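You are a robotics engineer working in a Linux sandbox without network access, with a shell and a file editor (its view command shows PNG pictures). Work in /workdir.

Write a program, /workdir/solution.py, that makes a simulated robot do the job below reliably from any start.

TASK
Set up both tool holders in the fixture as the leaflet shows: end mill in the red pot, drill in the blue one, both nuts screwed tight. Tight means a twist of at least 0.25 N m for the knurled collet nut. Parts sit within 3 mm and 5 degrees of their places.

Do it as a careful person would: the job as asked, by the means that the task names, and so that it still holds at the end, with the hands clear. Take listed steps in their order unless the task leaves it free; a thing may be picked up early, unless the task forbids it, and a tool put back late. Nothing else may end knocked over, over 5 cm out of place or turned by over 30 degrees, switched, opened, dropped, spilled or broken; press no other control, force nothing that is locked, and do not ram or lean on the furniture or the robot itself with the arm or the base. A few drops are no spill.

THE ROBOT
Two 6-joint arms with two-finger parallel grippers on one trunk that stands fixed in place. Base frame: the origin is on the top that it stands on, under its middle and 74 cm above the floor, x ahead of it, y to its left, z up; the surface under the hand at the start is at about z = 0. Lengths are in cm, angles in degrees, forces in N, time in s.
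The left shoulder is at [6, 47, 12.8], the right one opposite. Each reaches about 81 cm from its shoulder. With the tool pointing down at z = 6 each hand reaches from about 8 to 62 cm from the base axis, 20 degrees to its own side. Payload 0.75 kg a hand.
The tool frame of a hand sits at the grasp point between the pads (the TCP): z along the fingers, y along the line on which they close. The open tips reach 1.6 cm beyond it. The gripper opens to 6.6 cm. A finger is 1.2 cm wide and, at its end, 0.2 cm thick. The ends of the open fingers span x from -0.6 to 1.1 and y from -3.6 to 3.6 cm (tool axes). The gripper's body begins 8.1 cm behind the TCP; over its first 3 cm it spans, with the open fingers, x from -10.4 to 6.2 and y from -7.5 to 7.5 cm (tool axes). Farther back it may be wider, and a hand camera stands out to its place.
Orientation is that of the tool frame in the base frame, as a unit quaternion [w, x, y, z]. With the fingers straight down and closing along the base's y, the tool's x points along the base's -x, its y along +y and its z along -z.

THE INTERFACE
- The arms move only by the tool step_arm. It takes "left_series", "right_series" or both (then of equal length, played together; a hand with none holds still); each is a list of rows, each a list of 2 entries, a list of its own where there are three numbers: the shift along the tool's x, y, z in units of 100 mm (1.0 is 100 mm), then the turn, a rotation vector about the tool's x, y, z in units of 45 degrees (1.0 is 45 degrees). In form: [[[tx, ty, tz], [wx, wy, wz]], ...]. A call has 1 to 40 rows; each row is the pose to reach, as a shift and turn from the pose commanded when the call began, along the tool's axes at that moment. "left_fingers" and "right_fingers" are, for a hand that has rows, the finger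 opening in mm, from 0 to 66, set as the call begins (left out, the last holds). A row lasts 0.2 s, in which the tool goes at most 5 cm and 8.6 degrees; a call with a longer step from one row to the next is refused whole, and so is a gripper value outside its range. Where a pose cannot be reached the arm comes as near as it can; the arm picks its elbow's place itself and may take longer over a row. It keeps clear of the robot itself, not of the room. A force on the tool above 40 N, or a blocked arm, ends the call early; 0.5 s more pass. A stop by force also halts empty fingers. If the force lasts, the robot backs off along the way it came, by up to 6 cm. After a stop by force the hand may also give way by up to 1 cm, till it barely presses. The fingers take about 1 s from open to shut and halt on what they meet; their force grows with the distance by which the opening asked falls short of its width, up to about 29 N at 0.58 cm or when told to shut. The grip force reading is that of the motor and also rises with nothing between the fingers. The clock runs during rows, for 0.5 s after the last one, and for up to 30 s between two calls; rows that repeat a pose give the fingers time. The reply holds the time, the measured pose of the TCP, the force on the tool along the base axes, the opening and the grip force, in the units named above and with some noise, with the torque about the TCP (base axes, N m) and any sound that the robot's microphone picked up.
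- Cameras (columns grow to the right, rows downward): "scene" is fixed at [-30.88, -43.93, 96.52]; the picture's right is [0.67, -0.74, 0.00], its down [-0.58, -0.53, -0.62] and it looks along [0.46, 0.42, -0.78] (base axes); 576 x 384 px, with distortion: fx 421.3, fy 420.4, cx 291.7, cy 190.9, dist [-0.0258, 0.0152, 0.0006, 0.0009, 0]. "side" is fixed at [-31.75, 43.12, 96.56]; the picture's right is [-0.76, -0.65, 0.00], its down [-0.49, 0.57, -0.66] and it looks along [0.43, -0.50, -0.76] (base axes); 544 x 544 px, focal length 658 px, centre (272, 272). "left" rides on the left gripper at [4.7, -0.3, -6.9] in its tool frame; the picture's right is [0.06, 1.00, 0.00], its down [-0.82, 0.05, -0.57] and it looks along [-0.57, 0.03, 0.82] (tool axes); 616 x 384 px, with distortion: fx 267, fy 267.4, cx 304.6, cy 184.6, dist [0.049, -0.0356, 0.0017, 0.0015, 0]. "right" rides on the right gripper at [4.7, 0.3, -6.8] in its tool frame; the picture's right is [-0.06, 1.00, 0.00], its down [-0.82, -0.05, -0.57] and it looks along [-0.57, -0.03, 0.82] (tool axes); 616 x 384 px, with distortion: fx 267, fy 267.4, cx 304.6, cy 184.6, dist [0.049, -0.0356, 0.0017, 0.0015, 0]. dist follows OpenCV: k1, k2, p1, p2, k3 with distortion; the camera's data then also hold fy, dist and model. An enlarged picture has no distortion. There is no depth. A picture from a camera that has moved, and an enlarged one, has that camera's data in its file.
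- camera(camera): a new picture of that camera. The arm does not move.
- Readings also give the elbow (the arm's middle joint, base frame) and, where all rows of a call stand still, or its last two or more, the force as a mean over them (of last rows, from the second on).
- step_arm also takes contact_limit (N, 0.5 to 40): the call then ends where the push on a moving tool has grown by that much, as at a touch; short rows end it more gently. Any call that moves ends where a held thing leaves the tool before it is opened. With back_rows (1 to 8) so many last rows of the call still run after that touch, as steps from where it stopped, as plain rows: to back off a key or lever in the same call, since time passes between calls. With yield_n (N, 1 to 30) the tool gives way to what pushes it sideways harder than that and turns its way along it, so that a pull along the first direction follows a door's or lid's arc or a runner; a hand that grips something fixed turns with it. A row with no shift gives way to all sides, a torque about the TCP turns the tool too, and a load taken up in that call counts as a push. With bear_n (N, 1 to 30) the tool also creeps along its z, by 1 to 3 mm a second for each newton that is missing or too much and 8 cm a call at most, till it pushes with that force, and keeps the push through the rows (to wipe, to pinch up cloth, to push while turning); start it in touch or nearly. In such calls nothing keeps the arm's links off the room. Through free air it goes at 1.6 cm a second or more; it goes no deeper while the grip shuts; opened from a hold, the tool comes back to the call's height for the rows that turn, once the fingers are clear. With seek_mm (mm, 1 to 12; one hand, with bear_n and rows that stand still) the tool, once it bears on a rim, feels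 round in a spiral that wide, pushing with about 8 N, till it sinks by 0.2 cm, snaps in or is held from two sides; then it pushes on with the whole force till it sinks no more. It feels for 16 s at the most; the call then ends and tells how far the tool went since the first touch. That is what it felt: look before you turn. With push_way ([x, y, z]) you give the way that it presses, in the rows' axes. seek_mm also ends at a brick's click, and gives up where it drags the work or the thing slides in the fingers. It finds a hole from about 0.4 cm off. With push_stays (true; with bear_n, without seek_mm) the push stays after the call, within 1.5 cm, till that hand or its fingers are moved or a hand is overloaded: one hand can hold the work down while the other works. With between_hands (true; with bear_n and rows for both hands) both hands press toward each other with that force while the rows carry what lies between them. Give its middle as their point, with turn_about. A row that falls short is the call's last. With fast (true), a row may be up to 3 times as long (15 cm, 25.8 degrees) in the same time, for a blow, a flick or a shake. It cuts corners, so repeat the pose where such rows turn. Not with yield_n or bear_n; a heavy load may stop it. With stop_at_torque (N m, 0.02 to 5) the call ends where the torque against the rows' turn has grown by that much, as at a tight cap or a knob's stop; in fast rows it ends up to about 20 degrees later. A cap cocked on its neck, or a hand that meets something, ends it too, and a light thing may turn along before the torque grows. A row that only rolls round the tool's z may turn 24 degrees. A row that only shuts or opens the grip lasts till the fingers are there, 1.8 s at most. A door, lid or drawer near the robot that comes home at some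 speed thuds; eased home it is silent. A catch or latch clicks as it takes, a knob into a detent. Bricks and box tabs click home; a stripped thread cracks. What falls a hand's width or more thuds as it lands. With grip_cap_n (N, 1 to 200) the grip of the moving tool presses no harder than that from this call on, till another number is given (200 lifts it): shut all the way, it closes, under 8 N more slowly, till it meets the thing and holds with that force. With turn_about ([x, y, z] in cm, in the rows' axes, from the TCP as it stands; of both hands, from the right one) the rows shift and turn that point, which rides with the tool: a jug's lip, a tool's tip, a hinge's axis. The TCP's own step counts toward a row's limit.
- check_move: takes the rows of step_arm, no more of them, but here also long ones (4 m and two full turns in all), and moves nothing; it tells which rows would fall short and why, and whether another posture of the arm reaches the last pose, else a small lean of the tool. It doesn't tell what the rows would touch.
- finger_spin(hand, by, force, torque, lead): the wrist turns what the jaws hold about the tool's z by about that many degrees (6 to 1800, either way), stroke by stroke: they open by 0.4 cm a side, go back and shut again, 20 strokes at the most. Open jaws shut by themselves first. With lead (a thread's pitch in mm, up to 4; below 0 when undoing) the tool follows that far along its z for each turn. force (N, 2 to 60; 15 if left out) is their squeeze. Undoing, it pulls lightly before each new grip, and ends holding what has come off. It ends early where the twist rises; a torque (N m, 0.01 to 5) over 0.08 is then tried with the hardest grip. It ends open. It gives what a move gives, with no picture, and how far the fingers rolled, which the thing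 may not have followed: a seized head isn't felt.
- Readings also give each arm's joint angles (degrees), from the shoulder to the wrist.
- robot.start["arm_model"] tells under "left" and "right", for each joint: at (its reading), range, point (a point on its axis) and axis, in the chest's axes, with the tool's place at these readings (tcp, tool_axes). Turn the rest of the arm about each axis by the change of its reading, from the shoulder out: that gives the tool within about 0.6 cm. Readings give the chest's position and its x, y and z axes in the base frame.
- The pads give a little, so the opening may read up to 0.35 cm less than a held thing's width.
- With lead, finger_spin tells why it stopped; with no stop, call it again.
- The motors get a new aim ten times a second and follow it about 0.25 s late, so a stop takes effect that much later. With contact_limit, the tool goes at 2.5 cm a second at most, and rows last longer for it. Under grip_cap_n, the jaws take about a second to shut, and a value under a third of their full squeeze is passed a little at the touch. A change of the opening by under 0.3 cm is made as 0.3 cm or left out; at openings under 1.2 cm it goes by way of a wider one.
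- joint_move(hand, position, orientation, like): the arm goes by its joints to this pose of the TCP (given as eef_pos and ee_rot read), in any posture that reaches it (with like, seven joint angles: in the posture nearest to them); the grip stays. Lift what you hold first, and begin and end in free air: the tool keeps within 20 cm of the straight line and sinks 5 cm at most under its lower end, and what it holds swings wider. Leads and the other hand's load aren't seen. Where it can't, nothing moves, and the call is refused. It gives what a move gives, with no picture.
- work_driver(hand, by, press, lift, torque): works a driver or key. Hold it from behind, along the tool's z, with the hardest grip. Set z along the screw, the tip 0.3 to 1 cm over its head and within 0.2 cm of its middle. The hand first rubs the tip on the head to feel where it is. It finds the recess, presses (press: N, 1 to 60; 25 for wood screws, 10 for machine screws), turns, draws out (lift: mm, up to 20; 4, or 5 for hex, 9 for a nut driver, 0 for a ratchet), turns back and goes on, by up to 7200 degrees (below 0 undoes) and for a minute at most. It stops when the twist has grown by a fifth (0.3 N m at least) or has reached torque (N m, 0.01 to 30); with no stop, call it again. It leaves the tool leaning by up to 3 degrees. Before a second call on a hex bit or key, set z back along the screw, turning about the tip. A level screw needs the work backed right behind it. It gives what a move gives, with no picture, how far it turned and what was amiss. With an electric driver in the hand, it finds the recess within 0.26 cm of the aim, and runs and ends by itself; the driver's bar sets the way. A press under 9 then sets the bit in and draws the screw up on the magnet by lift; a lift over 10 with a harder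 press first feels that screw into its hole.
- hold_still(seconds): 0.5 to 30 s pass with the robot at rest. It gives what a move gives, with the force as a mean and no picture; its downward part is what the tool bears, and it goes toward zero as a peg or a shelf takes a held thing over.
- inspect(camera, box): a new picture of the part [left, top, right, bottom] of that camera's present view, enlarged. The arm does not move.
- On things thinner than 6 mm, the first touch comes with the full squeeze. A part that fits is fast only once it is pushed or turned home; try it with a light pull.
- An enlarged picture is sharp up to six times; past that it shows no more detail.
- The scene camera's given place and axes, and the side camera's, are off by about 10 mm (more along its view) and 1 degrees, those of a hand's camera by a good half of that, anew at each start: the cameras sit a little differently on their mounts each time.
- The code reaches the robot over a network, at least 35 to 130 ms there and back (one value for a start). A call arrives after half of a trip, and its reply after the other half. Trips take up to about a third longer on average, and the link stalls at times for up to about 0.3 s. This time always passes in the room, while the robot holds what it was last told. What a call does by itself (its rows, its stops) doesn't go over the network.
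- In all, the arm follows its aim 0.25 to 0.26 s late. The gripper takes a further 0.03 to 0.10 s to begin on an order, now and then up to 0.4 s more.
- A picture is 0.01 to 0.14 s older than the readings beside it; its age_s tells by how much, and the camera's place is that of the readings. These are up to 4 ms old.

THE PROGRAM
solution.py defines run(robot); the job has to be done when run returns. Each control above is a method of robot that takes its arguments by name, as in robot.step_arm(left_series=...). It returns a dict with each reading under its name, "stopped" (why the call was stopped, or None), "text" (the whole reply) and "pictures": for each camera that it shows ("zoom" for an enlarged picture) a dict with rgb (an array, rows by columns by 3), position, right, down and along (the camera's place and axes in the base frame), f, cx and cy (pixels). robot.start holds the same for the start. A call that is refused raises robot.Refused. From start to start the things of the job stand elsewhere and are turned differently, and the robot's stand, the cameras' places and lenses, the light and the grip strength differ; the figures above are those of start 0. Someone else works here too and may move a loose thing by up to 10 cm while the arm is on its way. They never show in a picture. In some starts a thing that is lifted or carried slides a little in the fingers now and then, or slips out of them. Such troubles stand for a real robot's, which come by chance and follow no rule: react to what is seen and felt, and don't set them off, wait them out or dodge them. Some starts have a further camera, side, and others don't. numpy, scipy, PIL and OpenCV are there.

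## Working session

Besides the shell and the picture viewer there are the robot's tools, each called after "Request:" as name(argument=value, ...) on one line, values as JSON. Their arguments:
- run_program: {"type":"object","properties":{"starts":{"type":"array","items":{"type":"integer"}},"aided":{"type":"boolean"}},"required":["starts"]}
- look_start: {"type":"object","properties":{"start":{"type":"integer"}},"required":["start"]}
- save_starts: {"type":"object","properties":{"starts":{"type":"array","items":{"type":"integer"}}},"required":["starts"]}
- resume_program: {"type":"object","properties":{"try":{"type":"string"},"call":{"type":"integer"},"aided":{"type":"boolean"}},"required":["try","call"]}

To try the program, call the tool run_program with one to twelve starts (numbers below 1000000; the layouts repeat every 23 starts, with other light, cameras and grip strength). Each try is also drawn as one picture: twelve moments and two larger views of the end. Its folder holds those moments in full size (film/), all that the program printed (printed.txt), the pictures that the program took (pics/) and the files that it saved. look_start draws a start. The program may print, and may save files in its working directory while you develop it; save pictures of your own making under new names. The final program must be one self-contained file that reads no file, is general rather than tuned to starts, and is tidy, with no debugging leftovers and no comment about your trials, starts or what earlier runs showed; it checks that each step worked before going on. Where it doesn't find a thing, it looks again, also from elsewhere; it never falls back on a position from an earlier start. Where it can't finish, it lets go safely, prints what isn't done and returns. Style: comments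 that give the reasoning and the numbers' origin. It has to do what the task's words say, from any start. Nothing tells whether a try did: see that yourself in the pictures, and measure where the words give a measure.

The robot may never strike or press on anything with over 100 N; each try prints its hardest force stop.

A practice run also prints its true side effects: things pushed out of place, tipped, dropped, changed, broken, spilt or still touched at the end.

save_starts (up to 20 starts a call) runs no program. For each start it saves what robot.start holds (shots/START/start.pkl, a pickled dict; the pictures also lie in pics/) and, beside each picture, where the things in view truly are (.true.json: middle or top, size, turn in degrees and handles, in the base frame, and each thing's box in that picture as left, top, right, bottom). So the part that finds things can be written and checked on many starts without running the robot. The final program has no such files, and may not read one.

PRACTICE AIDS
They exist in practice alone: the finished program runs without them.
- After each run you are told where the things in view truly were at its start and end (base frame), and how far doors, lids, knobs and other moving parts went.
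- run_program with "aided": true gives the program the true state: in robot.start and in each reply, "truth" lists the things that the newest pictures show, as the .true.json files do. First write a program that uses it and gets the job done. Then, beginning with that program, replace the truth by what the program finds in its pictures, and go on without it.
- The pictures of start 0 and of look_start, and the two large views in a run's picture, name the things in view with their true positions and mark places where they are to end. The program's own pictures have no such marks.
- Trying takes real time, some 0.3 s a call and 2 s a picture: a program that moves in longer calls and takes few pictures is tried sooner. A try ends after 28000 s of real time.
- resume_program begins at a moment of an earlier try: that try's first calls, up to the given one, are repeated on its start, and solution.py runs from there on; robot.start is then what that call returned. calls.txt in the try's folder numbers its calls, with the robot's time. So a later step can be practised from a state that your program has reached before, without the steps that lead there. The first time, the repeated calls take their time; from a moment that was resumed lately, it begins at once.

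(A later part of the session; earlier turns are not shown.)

```bash
cd /workdir; cat src/40_arm.py
```

```text
# ---------------------------------------------------------------------------------------------
# The arms. Lengths, ranges and joint order are those of robot.start["arm_model"].
# Joints: waist, shoulder, elbow, forearm roll, wrist pitch, wrist roll.
# ---------------------------------------------------------------------------------------------

UPPER_ARM, FOREARM, HAND = np.array([5.955, 0, 30]), 30.0, 20.0
JOINT_AXES = (2, 1, 1, 2, 1, 2)
LINKS = pose([(0, 0, 0), (0, 0, 0), UPPER_ARM, (0, 0, FOREARM), (0, 0, 0), (0, 0, 0)])
# The ranges, less 4 degrees so that an aim may lead the joint. The elbow, straight at 11
# degrees, is kept bent.
LOWEST = np.array([-171, -100, 24, -171, -101, -171]) * DEG
HIGHEST = np.array([171, 66, 174, 171, 122, 171]) * DEG
WIDE_OPEN = 6.6


def link_frames(q):
    """The frames of the six links and of the tool, seen from the shoulder."""
    frames, T = [], np.eye(4)
    for j, axis in enumerate(JOINT_AXES):
        a, b = (axis + 1) % 3, (axis + 2) % 3
        link = np.tile(LINKS[j], q.shape[:-1] + (1, 1))
        link[..., a, a] = link[..., b, b] = np.cos(q[..., j])
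        link[..., b, a] = np.sin(q[..., j])
        link[..., a, b] = -link[..., b, a]
        T = T @ link
        frames.append(T)
    return np.stack(frames + [T @ pose(HAND * Z)], -3)


def joint_angles(T):
    """Joints for tool poses seen from the shoulder, elbow up and wrist bent down; nan if too far."""
    wrist = T[..., :3, 3] - HAND * T[..., :3, 2]
    out, far = np.hypot(wrist[..., 0], wrist[..., 1]), np.linalg.norm(wrist, axis=-1)
    length, bend = np.linalg.norm(UPPER_ARM), np.arctan2(UPPER_ARM[0], UPPER_ARM[2])
    cosine = (far ** 2 + length ** 2 - FOREARM ** 2) / (2 * far * length)
    upper = np.arctan2(out, wrist[..., 2]) - np.arccos(np.clip(cosine, -1, 1))
    fore = np.arctan2(out - length * np.sin(upper), wrist[..., 2] - length * np.cos(upper))
    M = inverse(spin(Z, heading(wrist)) @ spin(Y, fore)) @ T
    q = np.stack([heading(wrist), upper - bend, fore - upper + bend, heading(M[..., :2, 2]),
                  np.arccos(np.clip(M[..., 2, 2], -1, 1)), np.arctan2(M[..., 2, 1], -M[..., 2, 0])], -1)
    return np.where(np.abs(cosine)[..., None] < 1, q, np.nan)


def jacobian(frames):
    """Twist of the tool (shift of the TCP, turn) per radian of each joint, one joint a row."""
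    axes = np.stack([frames[..., j, :3, axis] for j, axis in enumerate(JOINT_AXES)], -2)
    return np.concatenate([np.cross(axes, frames[..., 6:, :3, 3] - frames[..., :6, :3, 3]), axes], -1)


def gravity_torques(q, load):
    """N m on each joint. Link masses (kg) are rough; the calibration scales what they cause."""
    frames = link_frames(q)
    axes, torques = jacobian(frames)[..., 3:], 0
    for link, middle, mass in ((1, (3, 0, 21), 0.8), (2, (0, 0, 16), 0.75), (5, (-1, 0, 10), 0.8),
                               (5, (0, 0, HAND), load)):
        lever = place(frames[..., link, :, :], middle)[..., None, :] - frames[..., :6, :3, 3]
        arm = (np.cross(Z, lever) * axes).sum(-1) * (np.arange(6) <= link)
        torques = torques + 0.098 * np.asarray(mass)[..., None] * arm
    return torques


def told_camera(picture):
    axes = np.array([picture[axis] for axis in ('right', 'down', 'along')]).T
    return pose(picture['position'], Rotation.from_matrix(axes).as_rotvec())


def balls(points, radius):
    points = np.asarray(points, float).reshape(-1, 3)
    return np.c_[points, np.full(len(points), radius)]


@lru_cache(maxsize=32)
def body_balls(opening):
    """Balls (x, y, z, radius) that cover the upper arm, the forearm and the hand, by frame."""
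    upper = np.vstack([balls(grid((0,), (0,), (14, 18, 22, 26)), 2.2),
                       balls(grid((0, 3, 6), (-1.8, 1.8), (30,)), 2.2)])
    fore = balls(grid((0,), (0,), np.linspace(2, 30, 8)), 4)
    fingers = []
    for back in (0, 0.4, 0.8, 1.3, 1.9, 2.6, 3.4, 4.3, 5.3, 6.4, 7.5, 8.7):
        low, high = finger_corners(back)[[0, 3]]
        counts = np.ceil((high - low)[:2] / (0.5 + 0.15 * back)).astype(int) + 1
        section = grid(*map(np.linspace, low[:2], high[:2], counts), low[2:])
        fingers.append(section[((section == low) | (section == high))[:, :2].any(1)])
    fingers = np.vstack(fingers) + (0, opening / 2, 0)
    # The body is the box that the robot's description gives; then the wrist motor and the camera.
    body = grid(np.linspace(-9.2, 5, 9), np.linspace(-6.3, 6.3, 8), (-9.3, -11.5))
    hand = [balls([fingers, fingers * (1, -1, 1)], 0), balls(body, 1.2),
            balls(grid((-4, 0), (-2, 2), (-15, -19)), 4), balls(grid((5.4,), (-1, 1), (-7.9,)), 2.3)]
    return {1: upper, 2: fore, 6: np.vstack(hand)}


class Arm:
    """One arm: what it reads, where it truly is, and how to make it go where it should.

    q always means joint readings. The readings are off by degrees, so true poses come from a
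    model with joint offsets, give under load, and shifts of the foot and of the camera, which is
    fitted anew whenever the hand's camera sees the fixture."""

    # Expected sizes of the model's terms: offsets, give per N m, foot twist, camera twist.
    SPREAD = np.r_[[4 * DEG] * 6, np.array([0.01, 0.15, 0.2, 1, 1, 0.01]) * DEG,
                   [0.8] * 3, [0.7 * DEG] * 3, [0.04] * 3, [0.2 * DEG] * 3]

    def __init__(self, robot, side):
        self.robot, self.side = robot, side
        self.sign = 1 if side == 'left' else -1
        self.shoulder = pose((6, 47 * self.sign, 12.8))
        self.terms, self.sightings, self.load = np.zeros(24), [], 0.0
        self.read(robot.start)
        self.lose_aim()
        picture = robot.start['pictures'][side]
        self.told_mount = inverse(self.nominal(self.q)) @ told_camera(picture)
        self.seat = self.mount = self.told_mount
        self.table_colour = table_colour(colour_features(picture['rgb']), np.array([-0.27, -0.09, 4.4]))
        self.first_view = View(picture, self)

    def nominal(self, q):
        return self.shoulder @ link_frames(q)[..., 6, :, :]

    def read(self, reply):
        """Take the readings. Joints and tool pose are both rounded, so they are averaged."""
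        self.reply = reply
        q = np.delete(reply[self.side + '_joint angles'], 2) * DEG
        q *= np.where([1, 0, 0, 1, 0, 1], -self.sign, 1)
        frames = self.shoulder @ link_frames(q)
        turn = Rotation.from_quat(np.roll(reply[self.side + '_ee_rot'], -1))
        miss = np.r_[reply[self.side + '_eef_pos'] - frames[6, :3, 3],
                     (turn * Rotation.from_matrix(frames[6, :3, :3]).inv()).as_rotvec()]
        scale = 0.03 * DEG / np.r_[[0.01] * 3, [0.04 * DEG] * 3]
        J = jacobian(frames) * scale
        self.q = q + np.linalg.solve(J @ J.T + np.eye(6), J @ (miss * scale))
        self.opening = reply[self.side + '_grip_width']
        self.squeeze = reply[self.side + '_grasp_force']

    # -- where the arm truly is ---------------------------------------------------------------

    def frames_at(self, q, load, terms=None):
        terms = self.terms if terms is None else terms
        true = q + terms[..., :6] + terms[..., 6:12] * gravity_torques(q, load)
        return (self.shoulder @ twist(terms[..., 12:18]))[..., None, :, :] @ link_frames(true)

    def tool_at(self, q, load):
        return self.frames_at(q, load)[..., 6, :, :]

    @property
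    def tool(self):
        return self.tool_at(self.q, self.load)

    def solve(self, T):
        """The readings at which the tool truly is at T; nan where it cannot get there."""
        true = joint_angles(inverse(self.shoulder @ twist(self.terms[12:18])) @ T)
        q = true - self.terms[:6]
        for _ in range(2):
            q = true - self.terms[:6] - self.terms[6:12] * gravity_torques(q, self.load)
        # A nearly straight wrist would make the two roll joints whirl, so that is ruled out too.
        good = ((q > LOWEST) & (q < HIGHEST)).all(-1) & (q[..., 4] > 14 * DEG)
        return np.where(good[..., None], q, np.nan)

    def look(self, box=None):
        if box is None:
            reply = self.robot.camera(camera=self.side)
        else:
            reply = self.robot.inspect(camera=self.side, box=box)
        picture = reply['pictures'][self.side if box is None else 'zoom']
        # The joints creep a little at rest; the picture's own data say where they are now.
        self.q = joint_angles(inverse(self.shoulder) @ told_camera(picture) @ inverse(self.told_mount))
        return View(picture, self)

    def find_mount(self, view):
        """Find where the camera sits on the hand, from the fingers in its picture."""
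        edges, best = FingerEdges(view.opening), None
        # The mount is off by up to 1.5 cm, or 50 px, so the fit begins from the best of many shifts.
        shifts = grid(*[np.linspace(-1.6, 1.6, 17)] * 3)
        local = place(inverse(self.mount) @ pose(shifts), edges.rows[::3, :3])
        uv = view.project(local)
        along = view.project(local + 0.01 * rotate(inverse(self.mount), edges.rows[::3, 3:])) - uv
        u, v = np.moveaxis(np.clip(uv + 0.5, 0, view.size - 1).astype(int), -1, 0)
        distance = view.edge_distance[np.round(heading(along) / np.pi * 8).astype(int) % 8, v, u]
        for shift in shifts[np.argsort(np.minimum(distance, 8).mean(1, dtype=float))[:6]]:
            fit = Fit(edges, view.tool @ pose(shift), [view], None,
                      np.diag([0.5] * 3 + [0.4 * DEG] * 3), reaches=(8, 5, 3, 2, 2))
            best = fit if best is None or fit.support > best.support else best
        if best.support > 0.7:
            self.seat = self.mount = inverse(best.T) @ view.T
            view.place()
        return best.support > 0.7

    def misfits(self, terms, stands):
        """For rows of model terms and fixture poses: the sightings' errors, in standard deviations.

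        The model misses by about 0.5 mm and 0.15 degrees, but alike at like postures; so the
        newest sighting is trusted most, and the model is exact where the hand is now."""
        q, load, seen, covariance = map(np.array, zip(*self.sightings))
        apart = np.minimum(np.abs(q - q[-1]).max(1) / (20 * DEG), 1)
        apart[:-1] = np.maximum(apart[:-1], 0.4)
        miss = (0.1 + apart)[:, None] * np.r_[[0.05] * 3, [0.15 * DEG] * 3]
        whiten = np.linalg.inv(np.linalg.cholesky(covariance + miss[..., None] ** 2 * np.eye(6)))
        cameras = self.frames_at(q, load, terms)[..., 6, :, :] @ self.seat @ twist(terms[..., 18:])
        errors = (whiten @ untwist(inverse(cameras) @ stands @ inverse(seen))[..., None])[..., 0]
        # A sighting that is over 5 deviations off is probably wrong, and counts for less.
        return (errors / np.sqrt(1 + (errors[0] ** 2).sum(1) / 25)[:, None]).reshape(len(terms), -1)

    def add_sighting(self, view, fit):
        """Note the fixture's pose in the camera's frame, with the covariance of a twist there."""
        lever = place(inverse(view.T), place(fit.T, FIXTURE.middle))
        R = view.T[:3, :3].T
        A = np.block([[R, np.cross(lever, R.T).T], [np.zeros((3, 3)), R]])
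        covariance = A @ np.linalg.inv(fit.weight + np.eye(6) * 1e-2) @ A.T
        self.sightings.append((view.q, view.load, inverse(view.T) @ fit.T, covariance))

    # -- moving -------------------------------------------------------------------------------

    def lead(self, q, way):
        """How far the aims must lead the joints to drag them to q, each going its way (+1, -1).

        Measured with small steps: the soft servos sag with the torque on them, and friction,
        which grows with that torque, holds a joint till the aim is some tenths of a degree away."""
        torque = gravity_torques(q, self.load)
        sag = torque * (0, 0.2, 0.08, 0.4, 0.3, 0)
        band = np.array([0.16, 0.52, 0.1, 0.12, 0.19, 0.21]) + np.abs(torque) * (0, 0.09, 0.1, 0.09, 0, 0)
        return (way * band - sag) * DEG

    def lose_aim(self):
        """After a stop the robot's own aim is unknown; begin again from the likeliest."""
        self.way, self.moves = np.zeros(6), 0
        self.aim = self.q + self.lead(self.q, self.way)

    def send(self, aims, opening=None, **options):
        """Play joint aims as rows. True unless the robot stopped early."""
        for first in range(0, len(aims), 40):
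            chunk = aims[first:first + 40]
            steps = untwist(inverse(self.nominal(self.aim)) @ self.nominal(chunk))
            rows = (steps / np.repeat([10, 45 * DEG], 3)).reshape(-1, 2, 3).tolist()
            options[self.side + '_series'] = rows
            if opening is not None:
                options[self.side + '_fingers'] = float(np.clip(opening, 0, WIDE_OPEN) * 10)
            self.read(self.robot.step_arm(**options))
            if self.reply['stopped'] or 'out of reach' in self.reply['text']:
                self.lose_aim()
                return False
            self.aim = chunk[-1]
        return True

    def follow(self, path, speed=20.0, free=True, turning=None, **options):
        """Go through the joint waypoints at up to speed cm/s and turning degrees/s. Rows count from
        the robot's own aim, which is never told: after a free move, the readings correct it."""
        path, aims, moved = np.vstack([self.q, path]), [self.aim], np.zeros(6, bool)
        # In fine work, a joint that goes on as it last went keeps the lead that it has now.
        onward = self.way * (not free)
        extra = self.aim - self.q - self.lead(self.q, self.way)
        for a, b in zip(path, path[1:]):
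            moving = np.abs(b - a) > 0.02 * DEG
            self.way, moved = np.where(moving, np.sign(b - a), self.way), moved | moving
            leg = np.linspace(a, b, 2 + int(np.abs(b - a).max() / (2 * DEG)))
            aims += list(np.where(moved, leg + self.lead(leg, self.way) + extra * (self.way == onward), self.aim))
        aims = np.array(aims)
        poses = self.nominal(aims)
        steps = untwist(inverse(poses[:-1]) @ poses[1:])
        # A row lasts 0.2 s and may turn 8.6 degrees; slow moves turn more slowly too.
        turning = turning or min(37.5, 7.5 + 2.5 * speed)
        cost = np.maximum(np.linalg.norm(steps[:, :3], axis=1) / (0.2 * speed),
                          np.linalg.norm(steps[:, 3:], axis=1) / (0.2 * turning * DEG))
        cost = np.r_[0, np.cumsum(cost + 1e-9)]
        # Easing in and out keeps the soft arm and what hangs in the fingers from swinging.
        count = int(np.ceil(cost[-1])) + 2
        pace = np.minimum(np.minimum(np.arange(count), np.arange(count)[::-1]) + 1, 3) / 3
        times = np.r_[np.cumsum(pace) / pace.sum(), 1] * cost[-1]
        done = self.send(np.array([np.interp(times, cost, joint) for joint in aims.T]).T, **options)
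        if done and free:
            self.moves += 1
            self.aim = self.aim - moved * (path[-1] - self.q) / min(self.moves + 0.1, 3)
        return done

    def line(self, goal, start=None):
        """Joint waypoints along which the tool goes straight to the goal; nan where it cannot."""
        start = self.tool if start is None else start
        step = untwist(inverse(start) @ goal)
        count = 1 + int(max(np.linalg.norm(step[:3]) / 1.0, np.linalg.norm(step[3:]) / (4 * DEG)))
        return self.solve(start @ twist(np.linspace(0, 1, count + 1)[1:, None] * step))

    def slack(self, way):
        """How far the aims have to go, each its way, before the joints begin to follow."""
        return np.maximum(way * (self.q + self.lead(self.q, way) - self.aim), 0.1 * DEG) * (way * self.way < way ** 2)

    def nudge(self, by):
        """Move the joints a little. The slack is only roughly known, so each nudge takes up half."""
        before, way = self.q, np.sign(by)
        done = self.send(np.tile(self.aim + by + way * self.slack(way) / 2, (2, 1)))
        self.way = np.where(way == 0, self.way, way * (way * (self.q - before) > 0.04 * DEG))
        return done

    def settle(self, point, target, tolerance, upward=0.4):
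        """Bring a point that rides with the tool to the target. Returns the miss that is left.

        A joint that is moved lands about 0.06 degrees off, and farther if it has slack to take up;
        so the set of joints is chosen that leaves the least miss with that counted in. A miss in
        height counts by the factor upward, and a degree of tilt counts as 0.7 mm."""
        weights = np.array([1, 1, upward, 4, 4, 4])
        for _ in range(10):
            frames = self.frames_at(self.q, self.load)
            miss = np.r_[target - place(frames[6], point), 0, 0, 0] * weights
            if not tolerance < np.linalg.norm(miss) < 1.0:
                break
            frames[6] = frames[6] @ pose(point)
            options = []
            for chosen in list(product((0, 1), repeat=6))[1:]:
                J = jacobian(frames) * np.outer(chosen, weights)
                by = np.linalg.solve(J @ J.T + np.eye(6), J @ miss)
                scatter = 0.06 * DEG + 0.2 * self.slack(np.sign(by))
                options.append((((by @ J - miss) ** 2).sum() + ((J * scatter[:, None]) ** 2).sum(), by))
            if not self.nudge(min(options, key=lambda option: option[0])[1]):
                break
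        return np.linalg.norm((target - place(self.tool, point)) * weights[:3])

    def carry(self, mass):
        """With another load, the joints no longer stand at the edge of their slack."""
        self.load, self.way = mass, np.zeros(6)

    def fingers(self, opening, force=200):
        """Open to that many cm, or shut (0) with at most that many N."""
        return self.send(np.array([self.aim]), opening, grip_cap_n=force)

    def roll(self, angle, step=20 * DEG, wait=0, **options):
        """Turn the last joint alone, clockwise from behind, by at most step in each row. The first
        rows wait for the fingers. Returns the twist in N m that the hand then holds against."""
        turns = np.linspace(0, angle, 1 + int(np.ceil(abs(angle) / step)))
        self.way[5] = np.sign(angle)
        self.send(self.aim + np.outer(np.pad(turns, (wait, 2), 'edge'), np.eye(6)[5]), **options)
        return -self.tool[:3, 2] @ self.reply[self.side + '_moment']

    def clearance(self, qs, things, opening=None, carried=None):
        """The least gap between arm and things at each of the postures qs.

        carried are more balls, in the tool's frame. The upper arm stands on the arm's own foot."""
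        frames = self.frames_at(qs, self.load)
        body = dict(body_balls(round(self.opening if opening is None else opening, 1)))
        if carried is not None:
            body[6] = np.vstack([body[6], carried])
        points = np.concatenate([place(frames[:, link], b[:, :3]) for link, b in body.items()], 1)
        radii = np.concatenate([b[:, 3] for b in body.values()])
        gaps = points[..., 2] - radii
        # The robot refuses to bring a hand within about 6 cm of its own upper arm's axis.
        hand = place(inverse(frames[:, 1]) @ frames[:, 6], body[6][:, :3])
        own = np.linalg.norm(hand - np.clip(hand[..., 2:], 0, 30) * Z, axis=-1) - body[6][:, 3] - 6
        gaps[:, 0] = np.minimum(gaps[:, 0], own.min(1))
        for thing in things:
            gaps = np.minimum(gaps, thing.gap(points.reshape(-1, 3)).reshape(len(qs), -1) - radii - thing.berth)
        return gaps.min(1)


def calibrate(arms, fixture, free):
    """Fit the arms' models to their sightings, and with free also the fixture's place."""
    spread = np.r_[np.tile(Arm.SPREAD, len(arms)), np.array([10, 10, 1]) * (1 if free else 1e-6)]
    x = np.r_[np.concatenate([arm.terms for arm in arms]), 0, 0, 0] / spread
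    trials = 1e-4 * np.vstack([0 * x, np.eye(len(x))])[:, None]

    def unpack(x):
        values = x * spread
        stand = fixture.T @ pose(values[..., -3:] * (1, 1, 0), values[..., -3:] * Z)
        return np.split(values[..., :-3], len(arms), -1), stand

    for _ in range(4):
        terms, stands = unpack(x + trials)
        errors = np.hstack([arm.misfits(own, stands) for arm, own in zip(arms, terms)])
        J = (errors[1:] - errors[0]) / 1e-4
        x = x - np.linalg.solve(J @ J.T + np.eye(len(x)), J @ errors[0] + x)
    terms, fixture.T = unpack(x)
    for arm, own in zip(arms, terms):
        arm.terms, arm.mount = own, arm.seat @ twist(own[18:])
```

```bash
cd /workdir; cat src/50_bench.py
```

```text
# ---------------------------------------------------------------------------------------------
# The bench: what is known of it, getting about over it, and finding things on it.
# ---------------------------------------------------------------------------------------------

class Stuck(Exception):
    """A step could not be done this time."""


class Unseen(Stuck):
    """There is no place to take a picture from."""


class Lost(Stuck):
    """A thing was looked for all over the bench in vain."""


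def area(xs, ys, step):
    return grid(np.arange(*xs, step), np.arange(*ys, step))


# How far a guess may be off (shift, turn): for what stands flat, and for what may lean or lie.
FLAT = np.diag([1, 1, 0.02, 0.002, 0.002, 0.12])
LOOSE = np.diag([0.6, 0.6, 0.5, 0.15, 0.15, 0.15])
SMALL = np.diag([0.4, 0.4, 0.2, 0.05, 0.05, 0.15])

# To find a thing: its solid, the paint that tells it from others, its rests (on the table, on the
# board, in the board's holes or in the stand), the spots to try first, and how coarse these are.
Kind = namedtuple('Kind', 'solid mark rests home spread')
LEFT_SIDE, RIGHT_SIDE = area((-10, 42), (-2, 44), 1.0), area((-2, 36), (-42, -8), 0.5)
TABLE_TOP = area((-21, 57), (-64, 57), 0.5)
KINDS = {
    'leaflet': Kind(LEAFLET, 'paper', resting(LEAFLET, [13.3], yaws=36), area((32, 54), (-28, 16), 2), FLAT),
    'board': Kind(BOARD, 'cream', resting(BOARD, [1.18], yaws=24)[:12], area((0, 36), (-42, -8), 1.5), FLAT),
    'stand': Kind(STAND, 'cream', resting(STAND, [4.41], yaws=24)[:12], area((-4, 38), (0, 38), 1.5), FLAT),
}
for colour, coat in (('blue', 'gold'), ('red', 'violet')):
    collet, cutter = COLLETS[colour], CUTTERS[colour]
    KINDS[colour, 'holder'] = Kind(HOLDER, None, np.concatenate(
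        [resting(HOLDER, [6.45, 8]), resting(HOLDER, [2.2], [78, 90], 24)]), LEFT_SIDE, LOOSE)
    KINDS[colour, 'collet'] = Kind(collet, colour, np.concatenate(
        [resting(collet, [1.7, 2.5, 3.8]), resting(collet, [1.15, 3.25], [83], 12)]), RIGHT_SIDE, SMALL)
    KINDS[colour, 'cutter'] = Kind(cutter, coat, np.concatenate(
        [resting(cutter, [4.9]), resting(cutter, [0.5, 2.6], [90], 24)]), RIGHT_SIDE, SMALL)
    KINDS[colour, 'nut'] = Kind(NUT, 'black', resting(NUT, [1.2, 3.3]), RIGHT_SIDE, SMALL)

# Until it is found, the leaflet may be anywhere at the back. Parts may be moved at any time, so
# the hands travel above a standing holder's height on the left and a cutter's on the right.
UNSEEN_LEAFLET = Thing(Solid([block('other', (28, 58), (-42, 28), (0, 27.5))]))
LITTER = [Thing(Solid([block('other', (-14, 42), ys, (-20, top))]))
          for ys, top in (((-4, 44), 13.5), ((-44, 0), 9))]


def tool_attitude(arm, point, tilt=0.0, lean=0.0, roll=0.0):
    """The tool pointing down over a point, tilted outward, leant sideways and rolled."""
    bearing = heading(point - arm.shoulder[:3, 3])
    return spin(Z, bearing) @ spin(Y, np.pi - tilt) @ spin(X, lean) @ spin(Z, roll)


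def effort(a, b):
    """Roughly the seconds that a move from the joints a to b takes."""
    return (np.abs(b - a) * (3.0, 3.0, 2.5, 1.6, 1.6, 1.6)).max(-1)


def duration(path):
    return effort(path[:-1], path[1:]).sum()


def join_trees(trees, clear):
    """Grow two lists of paths, each from one end of a move, toward random postures till they meet."""
    ends = np.array([tree[0][0] for tree in trees])
    low = np.maximum(ends.min(0) - np.array([20, 25, 40, 40, 40, 60]) * DEG, LOWEST)
    high = np.minimum(ends.max(0) + np.array([20, 25, 40, 40, 40, 60]) * DEG, HIGHEST)
    low[4] = max(low[4], 15 * DEG)

    def nearest(tree, q):
        return tree[effort(np.array([path[-1] for path in tree]), q).argmin()]

    for turn in range(600):
        target = RNG.uniform(low, high)
        branch = nearest(trees[turn % 2], target)
        q = branch[-1] + (target - branch[-1]) * min(1, 0.7 / effort(branch[-1], target))
        if clear(branch[-1], q):
            trees[turn % 2].append(branch + [q])
            a, b = (nearest(tree, q) for tree in trees)
            if clear(a[-1], b[-1]):
                return np.array(a + b[::-1])
    return None


def shortened(path, clear):
    """The path with random corners cut."""
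    for _ in range(30):
        i, j = np.sort(RNG.integers(len(path) - 1, size=2))
        a, b = (path[k] + RNG.choice([0, 0.5, 1]) * (path[k + 1] - path[k]) for k in (i, j))
        cut = np.vstack([path[:i + 1], a, b, path[j + 1:]])
        if duration(cut) < duration(path) - 0.05 and clear(a, b):
            path = cut[np.r_[True, effort(cut[:-1], cut[1:]) > 1e-9]]
    return path


def at_rest(name, T):
    """A small part that is nearly upright is exactly so, on the table, in the board or on it."""
    if name[1] not in BOARD_PLACES or T[2, 2] < np.cos(12 * DEG):
        return T
    middle, floors = place(T, KINDS[name].solid.middle), np.array([0, 0.8, 2.08])
    floor = floors[np.abs(floors - T[2, 3]).argmin()]
    return pose((middle[0], middle[1], floor)) if abs(floor - T[2, 3]) < 0.5 else T


def turns_of(solid):
    """The turns about its own axis at which a part looks different."""
    return spin(Z, np.arange(0, 180, 7.5 if solid is HOLDER else 180) * DEG)


def some(points, count):
    return points[RNG.permutation(len(points))[:count]]


class Bench:
    """things are the places of all that is found, views the pictures that still hold good,
    and held is the name of what is in a hand, with its pose in the tool's frame."""

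    def __init__(self, robot):
        self.left, self.right = Arm(robot, 'left'), Arm(robot, 'right')
        self.things, self.views, self.held, self.active = {}, [], {}, self.left

    def known(self, *but):
        return [thing for name, thing in self.things.items() if name not in but] + ROOM

    def obstacles(self, *but):
        return self.known(*but, *self.held) + ([] if 'leaflet' in self.things else [UNSEEN_LEAFLET])

    def cargo(self):
        """Balls round what is held, in the tool's frame."""
        for name, grip in self.held.items():
            solid = KINDS[name].solid
            along = np.linspace(solid.low[2], solid.high[2], 7)
            return balls(place(grip, np.outer(along, Z)), solid.high[1])
        return None

    # -- getting about ------------------------------------------------------------------------

    def route(self, arm, goal, margin=2.0):
        """Joint waypoints to the goal that keep the margin, or None.

        The margin allows for the sag and lag of a moving arm. Over an end that is itself nearer
        to something, the path need only not come nearer still."""
        ends = np.array([arm.q, goal])
        tools = arm.tool_at(ends, arm.load)
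        rules = [(things, cargo, slope, arm.clearance(ends, things, carried=cargo) - 0.3)
                 for things, cargo, slope in ((LITTER, None, 1.0), (self.obstacles(), self.cargo(), 0.15))]

        def clear(a, b):
            qs = np.linspace(a, b, 3 + int(effort(a, b) / 0.1))
            away = np.linalg.norm(arm.tool_at(qs, arm.load)[:, None, :2, 3] - tools[:, :2, 3], axis=2)
            return all((arm.clearance(qs[k::3], things, carried=cargo)
                        >= np.minimum(margin, (gaps + slope * away[k::3]).min(1))).all()
                       for k in range(3) for things, cargo, slope, gaps in rules)

        # Mostly it is enough to rise at the one end and come down at the other.
        trees = []
        for end, tool in zip(ends, tools):
            rises = arm.solve(pose(np.outer((3, 6, 10, 15, 20), Z)) @ tool)
            trees.append([[end]] + [[end, q] for q in rises if np.isfinite(q).all() and clear(end, q)])
        paths = [np.array(a + b[::-1]) for a, b in product(*trees)]
        for path, (a, b) in sorted(zip(paths, product(*trees)), key=lambda item: duration(item[0])):
            if clear(a[-1], b[-1]):
                return path[1:]
        path = join_trees(trees, clear)
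        return None if path is None else shortened(path, clear)[1:]

    def move(self, arm, path, speed, **options):
        if path is None or not np.isfinite(path).all():
            raise Stuck(f'no clear way for the {arm.side} arm')
        if not arm.follow(path, speed, **options):
            raise Stuck(f'the {arm.side} arm was stopped ({arm.reply["stopped"] or "out of reach"})')

    def travel(self, arm, goal, speed=20.0, **options):
        path = self.route(arm, goal)
        self.move(arm, self.route(arm, goal, margin=1.0) if path is None else path, speed, **options)

    def park(self, arm):
        """High at the arm's own side, where it is in nobody's way."""
        goal = np.array([-5 * arm.sign, 0, 75, 0, 105, 0]) * DEG
        if effort(arm.q, goal) > 0.2:
            self.travel(arm, goal)

    def use(self, arm):
        """Only one arm is over the bench at a time."""
        self.park(self.left if arm is self.right else self.right)
        self.active = arm
        return arm

    def arm_for(self, point):
        """The arm on that point's side. The middle of the bench is as good for either."""
        return self.use(self.active if abs(point[1] + 3) < 11 else self.left if point[1] > 0 else self.right)

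    # -- looking ------------------------------------------------------------------------------

    def sees(self, view, camera, points, but=()):
        """Which points a hand's camera at this pose would show, its fingers as in the view."""
        seen = view.shows(place(inverse(camera), points))
        for thing in self.known(*but):
            seen[seen] = ~thing.hides(camera[:3, 3], points[seen])
        return seen

    def look_at(self, arm, points, distance, earlier=(), but=(), slant=0.0):
        """Take a picture of the points, as near and as slanted as asked if there is room for that."""
        for scale, least in ((1, slant), (1.25, slant / 2), (1.6, 0)):
            for q in self.viewpoints(arm, points, distance * scale, earlier, but, least):
                path = self.route(arm, q)
                if path is not None:
                    self.move(arm, path, 20, opening=WIDE_OPEN)
                    return self.look(arm)
        raise Unseen(f'no place for the {arm.side} hand to look from')

    def viewpoints(self, arm, points, distance, earlier, but, slant):
        """The best few postures in which the camera shows the points, and from another side than
        in the earlier views. slant is the least angle of the line of sight from the vertical."""
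        need, before = np.ones(len(points)), []
        for view in earlier:
            rays = points - view.eye
            seen = self.sees(view, view.T, points, but) & (np.linalg.norm(rays, axis=1) < 1.6 * distance)
            need = need * np.where(seen, 0.45, 1)
            before.append((seen, rays))
        count = 800
        aims = points[RNG.choice(len(points), count, p=need / need.sum())]
        aims = (aims + np.average(points, 0, need)) / 2
        attitudes = RNG.uniform(-1, 1, (3, count)) * [[50], [35], [140]] * DEG
        cameras = tool_attitude(arm, aims, *attitudes) @ arm.mount
        # The upper middle of the picture, 15 degrees off the camera's axis, is clear of the fingers.
        sight = rotate(cameras, [(0, -0.26, 0.97)])[:, 0]
        cameras[:, :3, 3] = aims - sight * distance * RNG.uniform(0.9, 1.35, (count, 1))
        qs = arm.solve(cameras @ inverse(arm.mount))
        slants = angle_between(sight, -Z)
        good = np.flatnonzero(np.isfinite(qs[:, 0]) & (slants >= slant) & (slants < 60 * DEG))
        if len(good):
            good = good[arm.clearance(qs[good], self.obstacles() + LITTER, WIDE_OPEN) > 2.0][:80]
        merit = np.zeros(len(good))
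        for i, k in enumerate(good):
            rays = points - cameras[k, :3, 3]
            worth = need * self.sees(arm.first_view, cameras[k], points, but)
            worth *= np.minimum(1, 1.2 * distance / np.linalg.norm(rays, axis=1)) ** 2
            for seen, old in before:
                worth *= np.where(seen, np.minimum(1, 0.2 + angle_between(rays, old) / (35 * DEG)), 1)
            merit[i] = worth.sum() / (6 + effort(arm.q, qs[k]))
        return qs[good[np.argsort(-merit)[:min(3, (merit > 0).sum())]]]

    def look_over(self, arm, name, earlier=(), slant=0.0):
        """Take a close picture of a thing whose place is known."""
        thing = self.things[name]
        axis = np.outer(np.linspace(0, thing.solid.high[2], 30), Z)
        points = place(thing.T, np.vstack([some(thing.solid.creases[:, :3], 100), axis]))
        points = points[np.min([other.gap(points) for other in self.known(name)], 0) > 0.1]
        return self.look_at(arm, some(points, 40), 18 + thing.solid.radius, earlier, [name], slant)

    def look(self, arm, shifted=False):
        """Take a picture; where it shows the fixture, that sharpens the arm's calibration.

        The fixture stands loose. With shifted, it is taken to have moved instead of the arm to be off."""
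        view = arm.look()
        for name, grip in self.held.items():
            self.things[name].T = view.tool @ grip
        fit = None
        if len(arm.sightings) >= 3:
            fit = Fit(FIXTURE, self.things['fixture'].T, [view], self.known('fixture'), LOOSE / 3)
        if fit is None or shifted and fit.support < 0.7:
            fit = self.sight_fixture(view) or fit
        view.anchored = fit is not None and fit.support > 0.62 and fit.count > 80
        if view.anchored:
            middle = place(fit.T, 6 * Z)
            flat = pose(middle * (1, 1, 0), heading(fit.T[:3, 0]) * Z)
            fixture = self.things.setdefault('fixture', Thing(FIXTURE, flat))
            if shifted:
                self.shift_fixture(flat)
            arm.add_sighting(view, fit)
            # Once other things are placed by it, the fixture's place is no longer open to change.
            free = len(self.things) == 1
            arms = [one for one in (self.left, self.right) if one.sightings] if free else [arm]
            calibrate(arms, fixture, free)
            view.place()
        self.views.append(view)
        return view

    def shift_fixture(self, T):
        """Move the fixture and what is in it to T, and rewrite the sightings as if it had always been there."""
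        before = self.things['fixture'].T
        for arm in (self.left, self.right):
            arm.sightings = [(q, load, seen @ inverse(before) @ T, spread) for q, load, seen, spread in arm.sightings]
        for name, thing in self.things.items():
            if (np.abs(place(inverse(before), thing.middle)[:2]) < FIXTURE.high[:2]).all() and name not in self.held:
                thing.T = T @ inverse(before) @ thing.T
        self.views.clear()

    def sight_fixture(self, view):
        """Search a view for the fixture. An uncalibrated hand may point 10 degrees off, which is
        7 cm sideways and 3 cm in height at the table."""
        view.expect([TABLE] + ROOM)
        rests = resting(FIXTURE, FIXTURE.middle[2] + np.array([-3, 0, 3]), yaws=20)
        if 'fixture' in self.things:
            rests = rests[angle_between(rests[:, :3, 0], self.things['fixture'].T[:3, 0]) < 30 * DEG]
        found = search(FIXTURE, rests, area((0, 34), (-26, 16), 1.5), [view], LOOSE * 1.5)
        fits = [Fit(FIXTURE, T, [view], ROOM, LOOSE * 2, (8, 6, 4, 3, 2, 2)) for T in found]
        # True fits score 1.3 to 1.8 in edges and colours together, chance fits under 1.1.
        scores = [(fit.support + view.rate(FIXTURE, fit.T[None])[0]) * (fit.count > 250) for fit in fits]
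        return fits[np.argmax(scores)] if max(scores, default=0) > 1.25 else None

    def get_bearings(self, arm):
        """Find the camera's mount and the fixture, and calibrate the arm on four sightings."""
        mounted, views = arm.find_mount(arm.first_view), []
        for _ in range(10):
            if 'fixture' in self.things:
                points = place(self.things['fixture'].T, some(FIXTURE.creases[:, :3], 50))
            else:
                points = np.insert(area((6, 28), (-16, 6), 4), 2, 4, axis=1)
            views.append(self.look_at(arm, points, 32, views, ['fixture'], 15 * DEG))
            if not mounted:
                arm.sightings.clear()
                mounted = arm.find_mount(views[-1])
            if len(arm.sightings) >= 4:
                return
        raise Stuck(f'the {arm.side} hand cannot make out its fingers and the fixture')

    # -- finding ------------------------------------------------------------------------------

    def candidates(self, name, views, last, spots):
        """Poses for a thing, the likeliest first: near its last one, at its places on the board,
        and only then at any of the spots."""
        solid, _, rests, _, spread = KINDS[name]
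        guesses = [] if last is None else [last.T]
        if name[1] in BOARD_PLACES and 'board' in self.things:
            guesses += list(self.things['board'].T @ pose(BOARD_PLACES[name[1]]))
        polished = [polish(solid, T[None], views, spread * 0.6) for T in guesses]
        yield from (T for T, score in sorted(polished, key=lambda item: -item[1]) if score > 0)
        yield from search(solid, rests, spots, views, spread, 4)

    def spot(self, name, spots, last=None, doubted=()):
        """Search the views for a thing. Its likeliest pose or None, and whether that is sure."""
        solid, mark, _, _, spread = KINDS[name]
        views, others = self.views[-14:], self.known(name)
        for view in views:
            view.place()
            view.expect([TABLE] + others)
        for T in self.candidates(name, views, last, spots) if views else ():
            # The right part agrees by 0.4 or more in a near view, a wrong one by -0.4 or less.
            middle, share = place(T, solid.middle), agreement(solid, T, views, mark)
            taken = any(twin.solid is solid and np.linalg.norm(middle - twin.middle) < 2.5 for twin in others)
            if share < -0.3 or taken or sum(np.linalg.norm(middle - point) < 1.5 for point in doubted) > 2:
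                continue
            # From beyond 35 cm a small part is only a dozen pixels wide.
            votes = [view for view in views if view.rate(solid, T[None], 3)[0] > 0.2
                     and np.linalg.norm(view.eye - middle) < 32 + 2 * solid.radius]
            if max(view.rate(solid, T[None], 3)[0] for view in views) < 0.2:
                continue
            rays = np.array([view.eye - middle for view in votes])
            if share < 0.2 or len(votes) < 2 or angle_between(rays[:, None], rays).max() < 25 * DEG:
                return T, False
            fit = Fit(solid, T, votes, others, spread / 2)
            return at_rest(name, fit.T), fit.support > 0.5
        return None, False

    def find(self, name):
        """Look about till a thing is found: round where it last was, then on its own side of the
        bench, then all over. Where it seems to be gets a closer look, three at most for one place."""
        kind, last, doubted = KINDS[name], self.things.pop(name, None), []
        regions = [kind.home] * 6
        if last is not None:
            regions = [TABLE_TOP[np.linalg.norm(TABLE_TOP - last.middle[:2], axis=1) < 16]] * 3 + regions[3:]
        if not isinstance(name, str):
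            left, front = TABLE_TOP[:, 1] > 0, TABLE_TOP[:, 0] > 15
            regions += [TABLE_TOP[part] for part in (left & front, left & ~front, ~left & ~front, ~left & front)
                        for _ in range(3)]
        for region in regions:
            points = np.insert(some(region, 120), 2, 2, axis=1)
            for glance in range(4):
                T, sure = self.spot(name, region, last, doubted)
                if sure:
                    self.things[name] = Thing(kind.solid, T)
                    return
                if T is None or glance == 3:
                    break
                doubted.append(place(T, kind.solid.middle))
                self.glance(place(T, some(kind.solid.creases[:, :3], 120)), 18 + kind.solid.radius, 25 * DEG)
            self.glance(points, 32, 0)
        raise Lost(f'the {describe(name)} is not to be seen')

    def glance(self, points, distance, slant):
        """Look at the points from a new side, if a hand can get to see them at all."""
        with suppress(Unseen):
            self.look_at(self.arm_for(points.mean(0)), points, distance, self.views, slant=slant)


def describe(name):
    if isinstance(name, str):
        return name
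    colour, part = name
    return {'red': 'end mill', 'blue': 'drill'}[colour] if part == 'cutter' else f'{part} for the {colour} pot'
```

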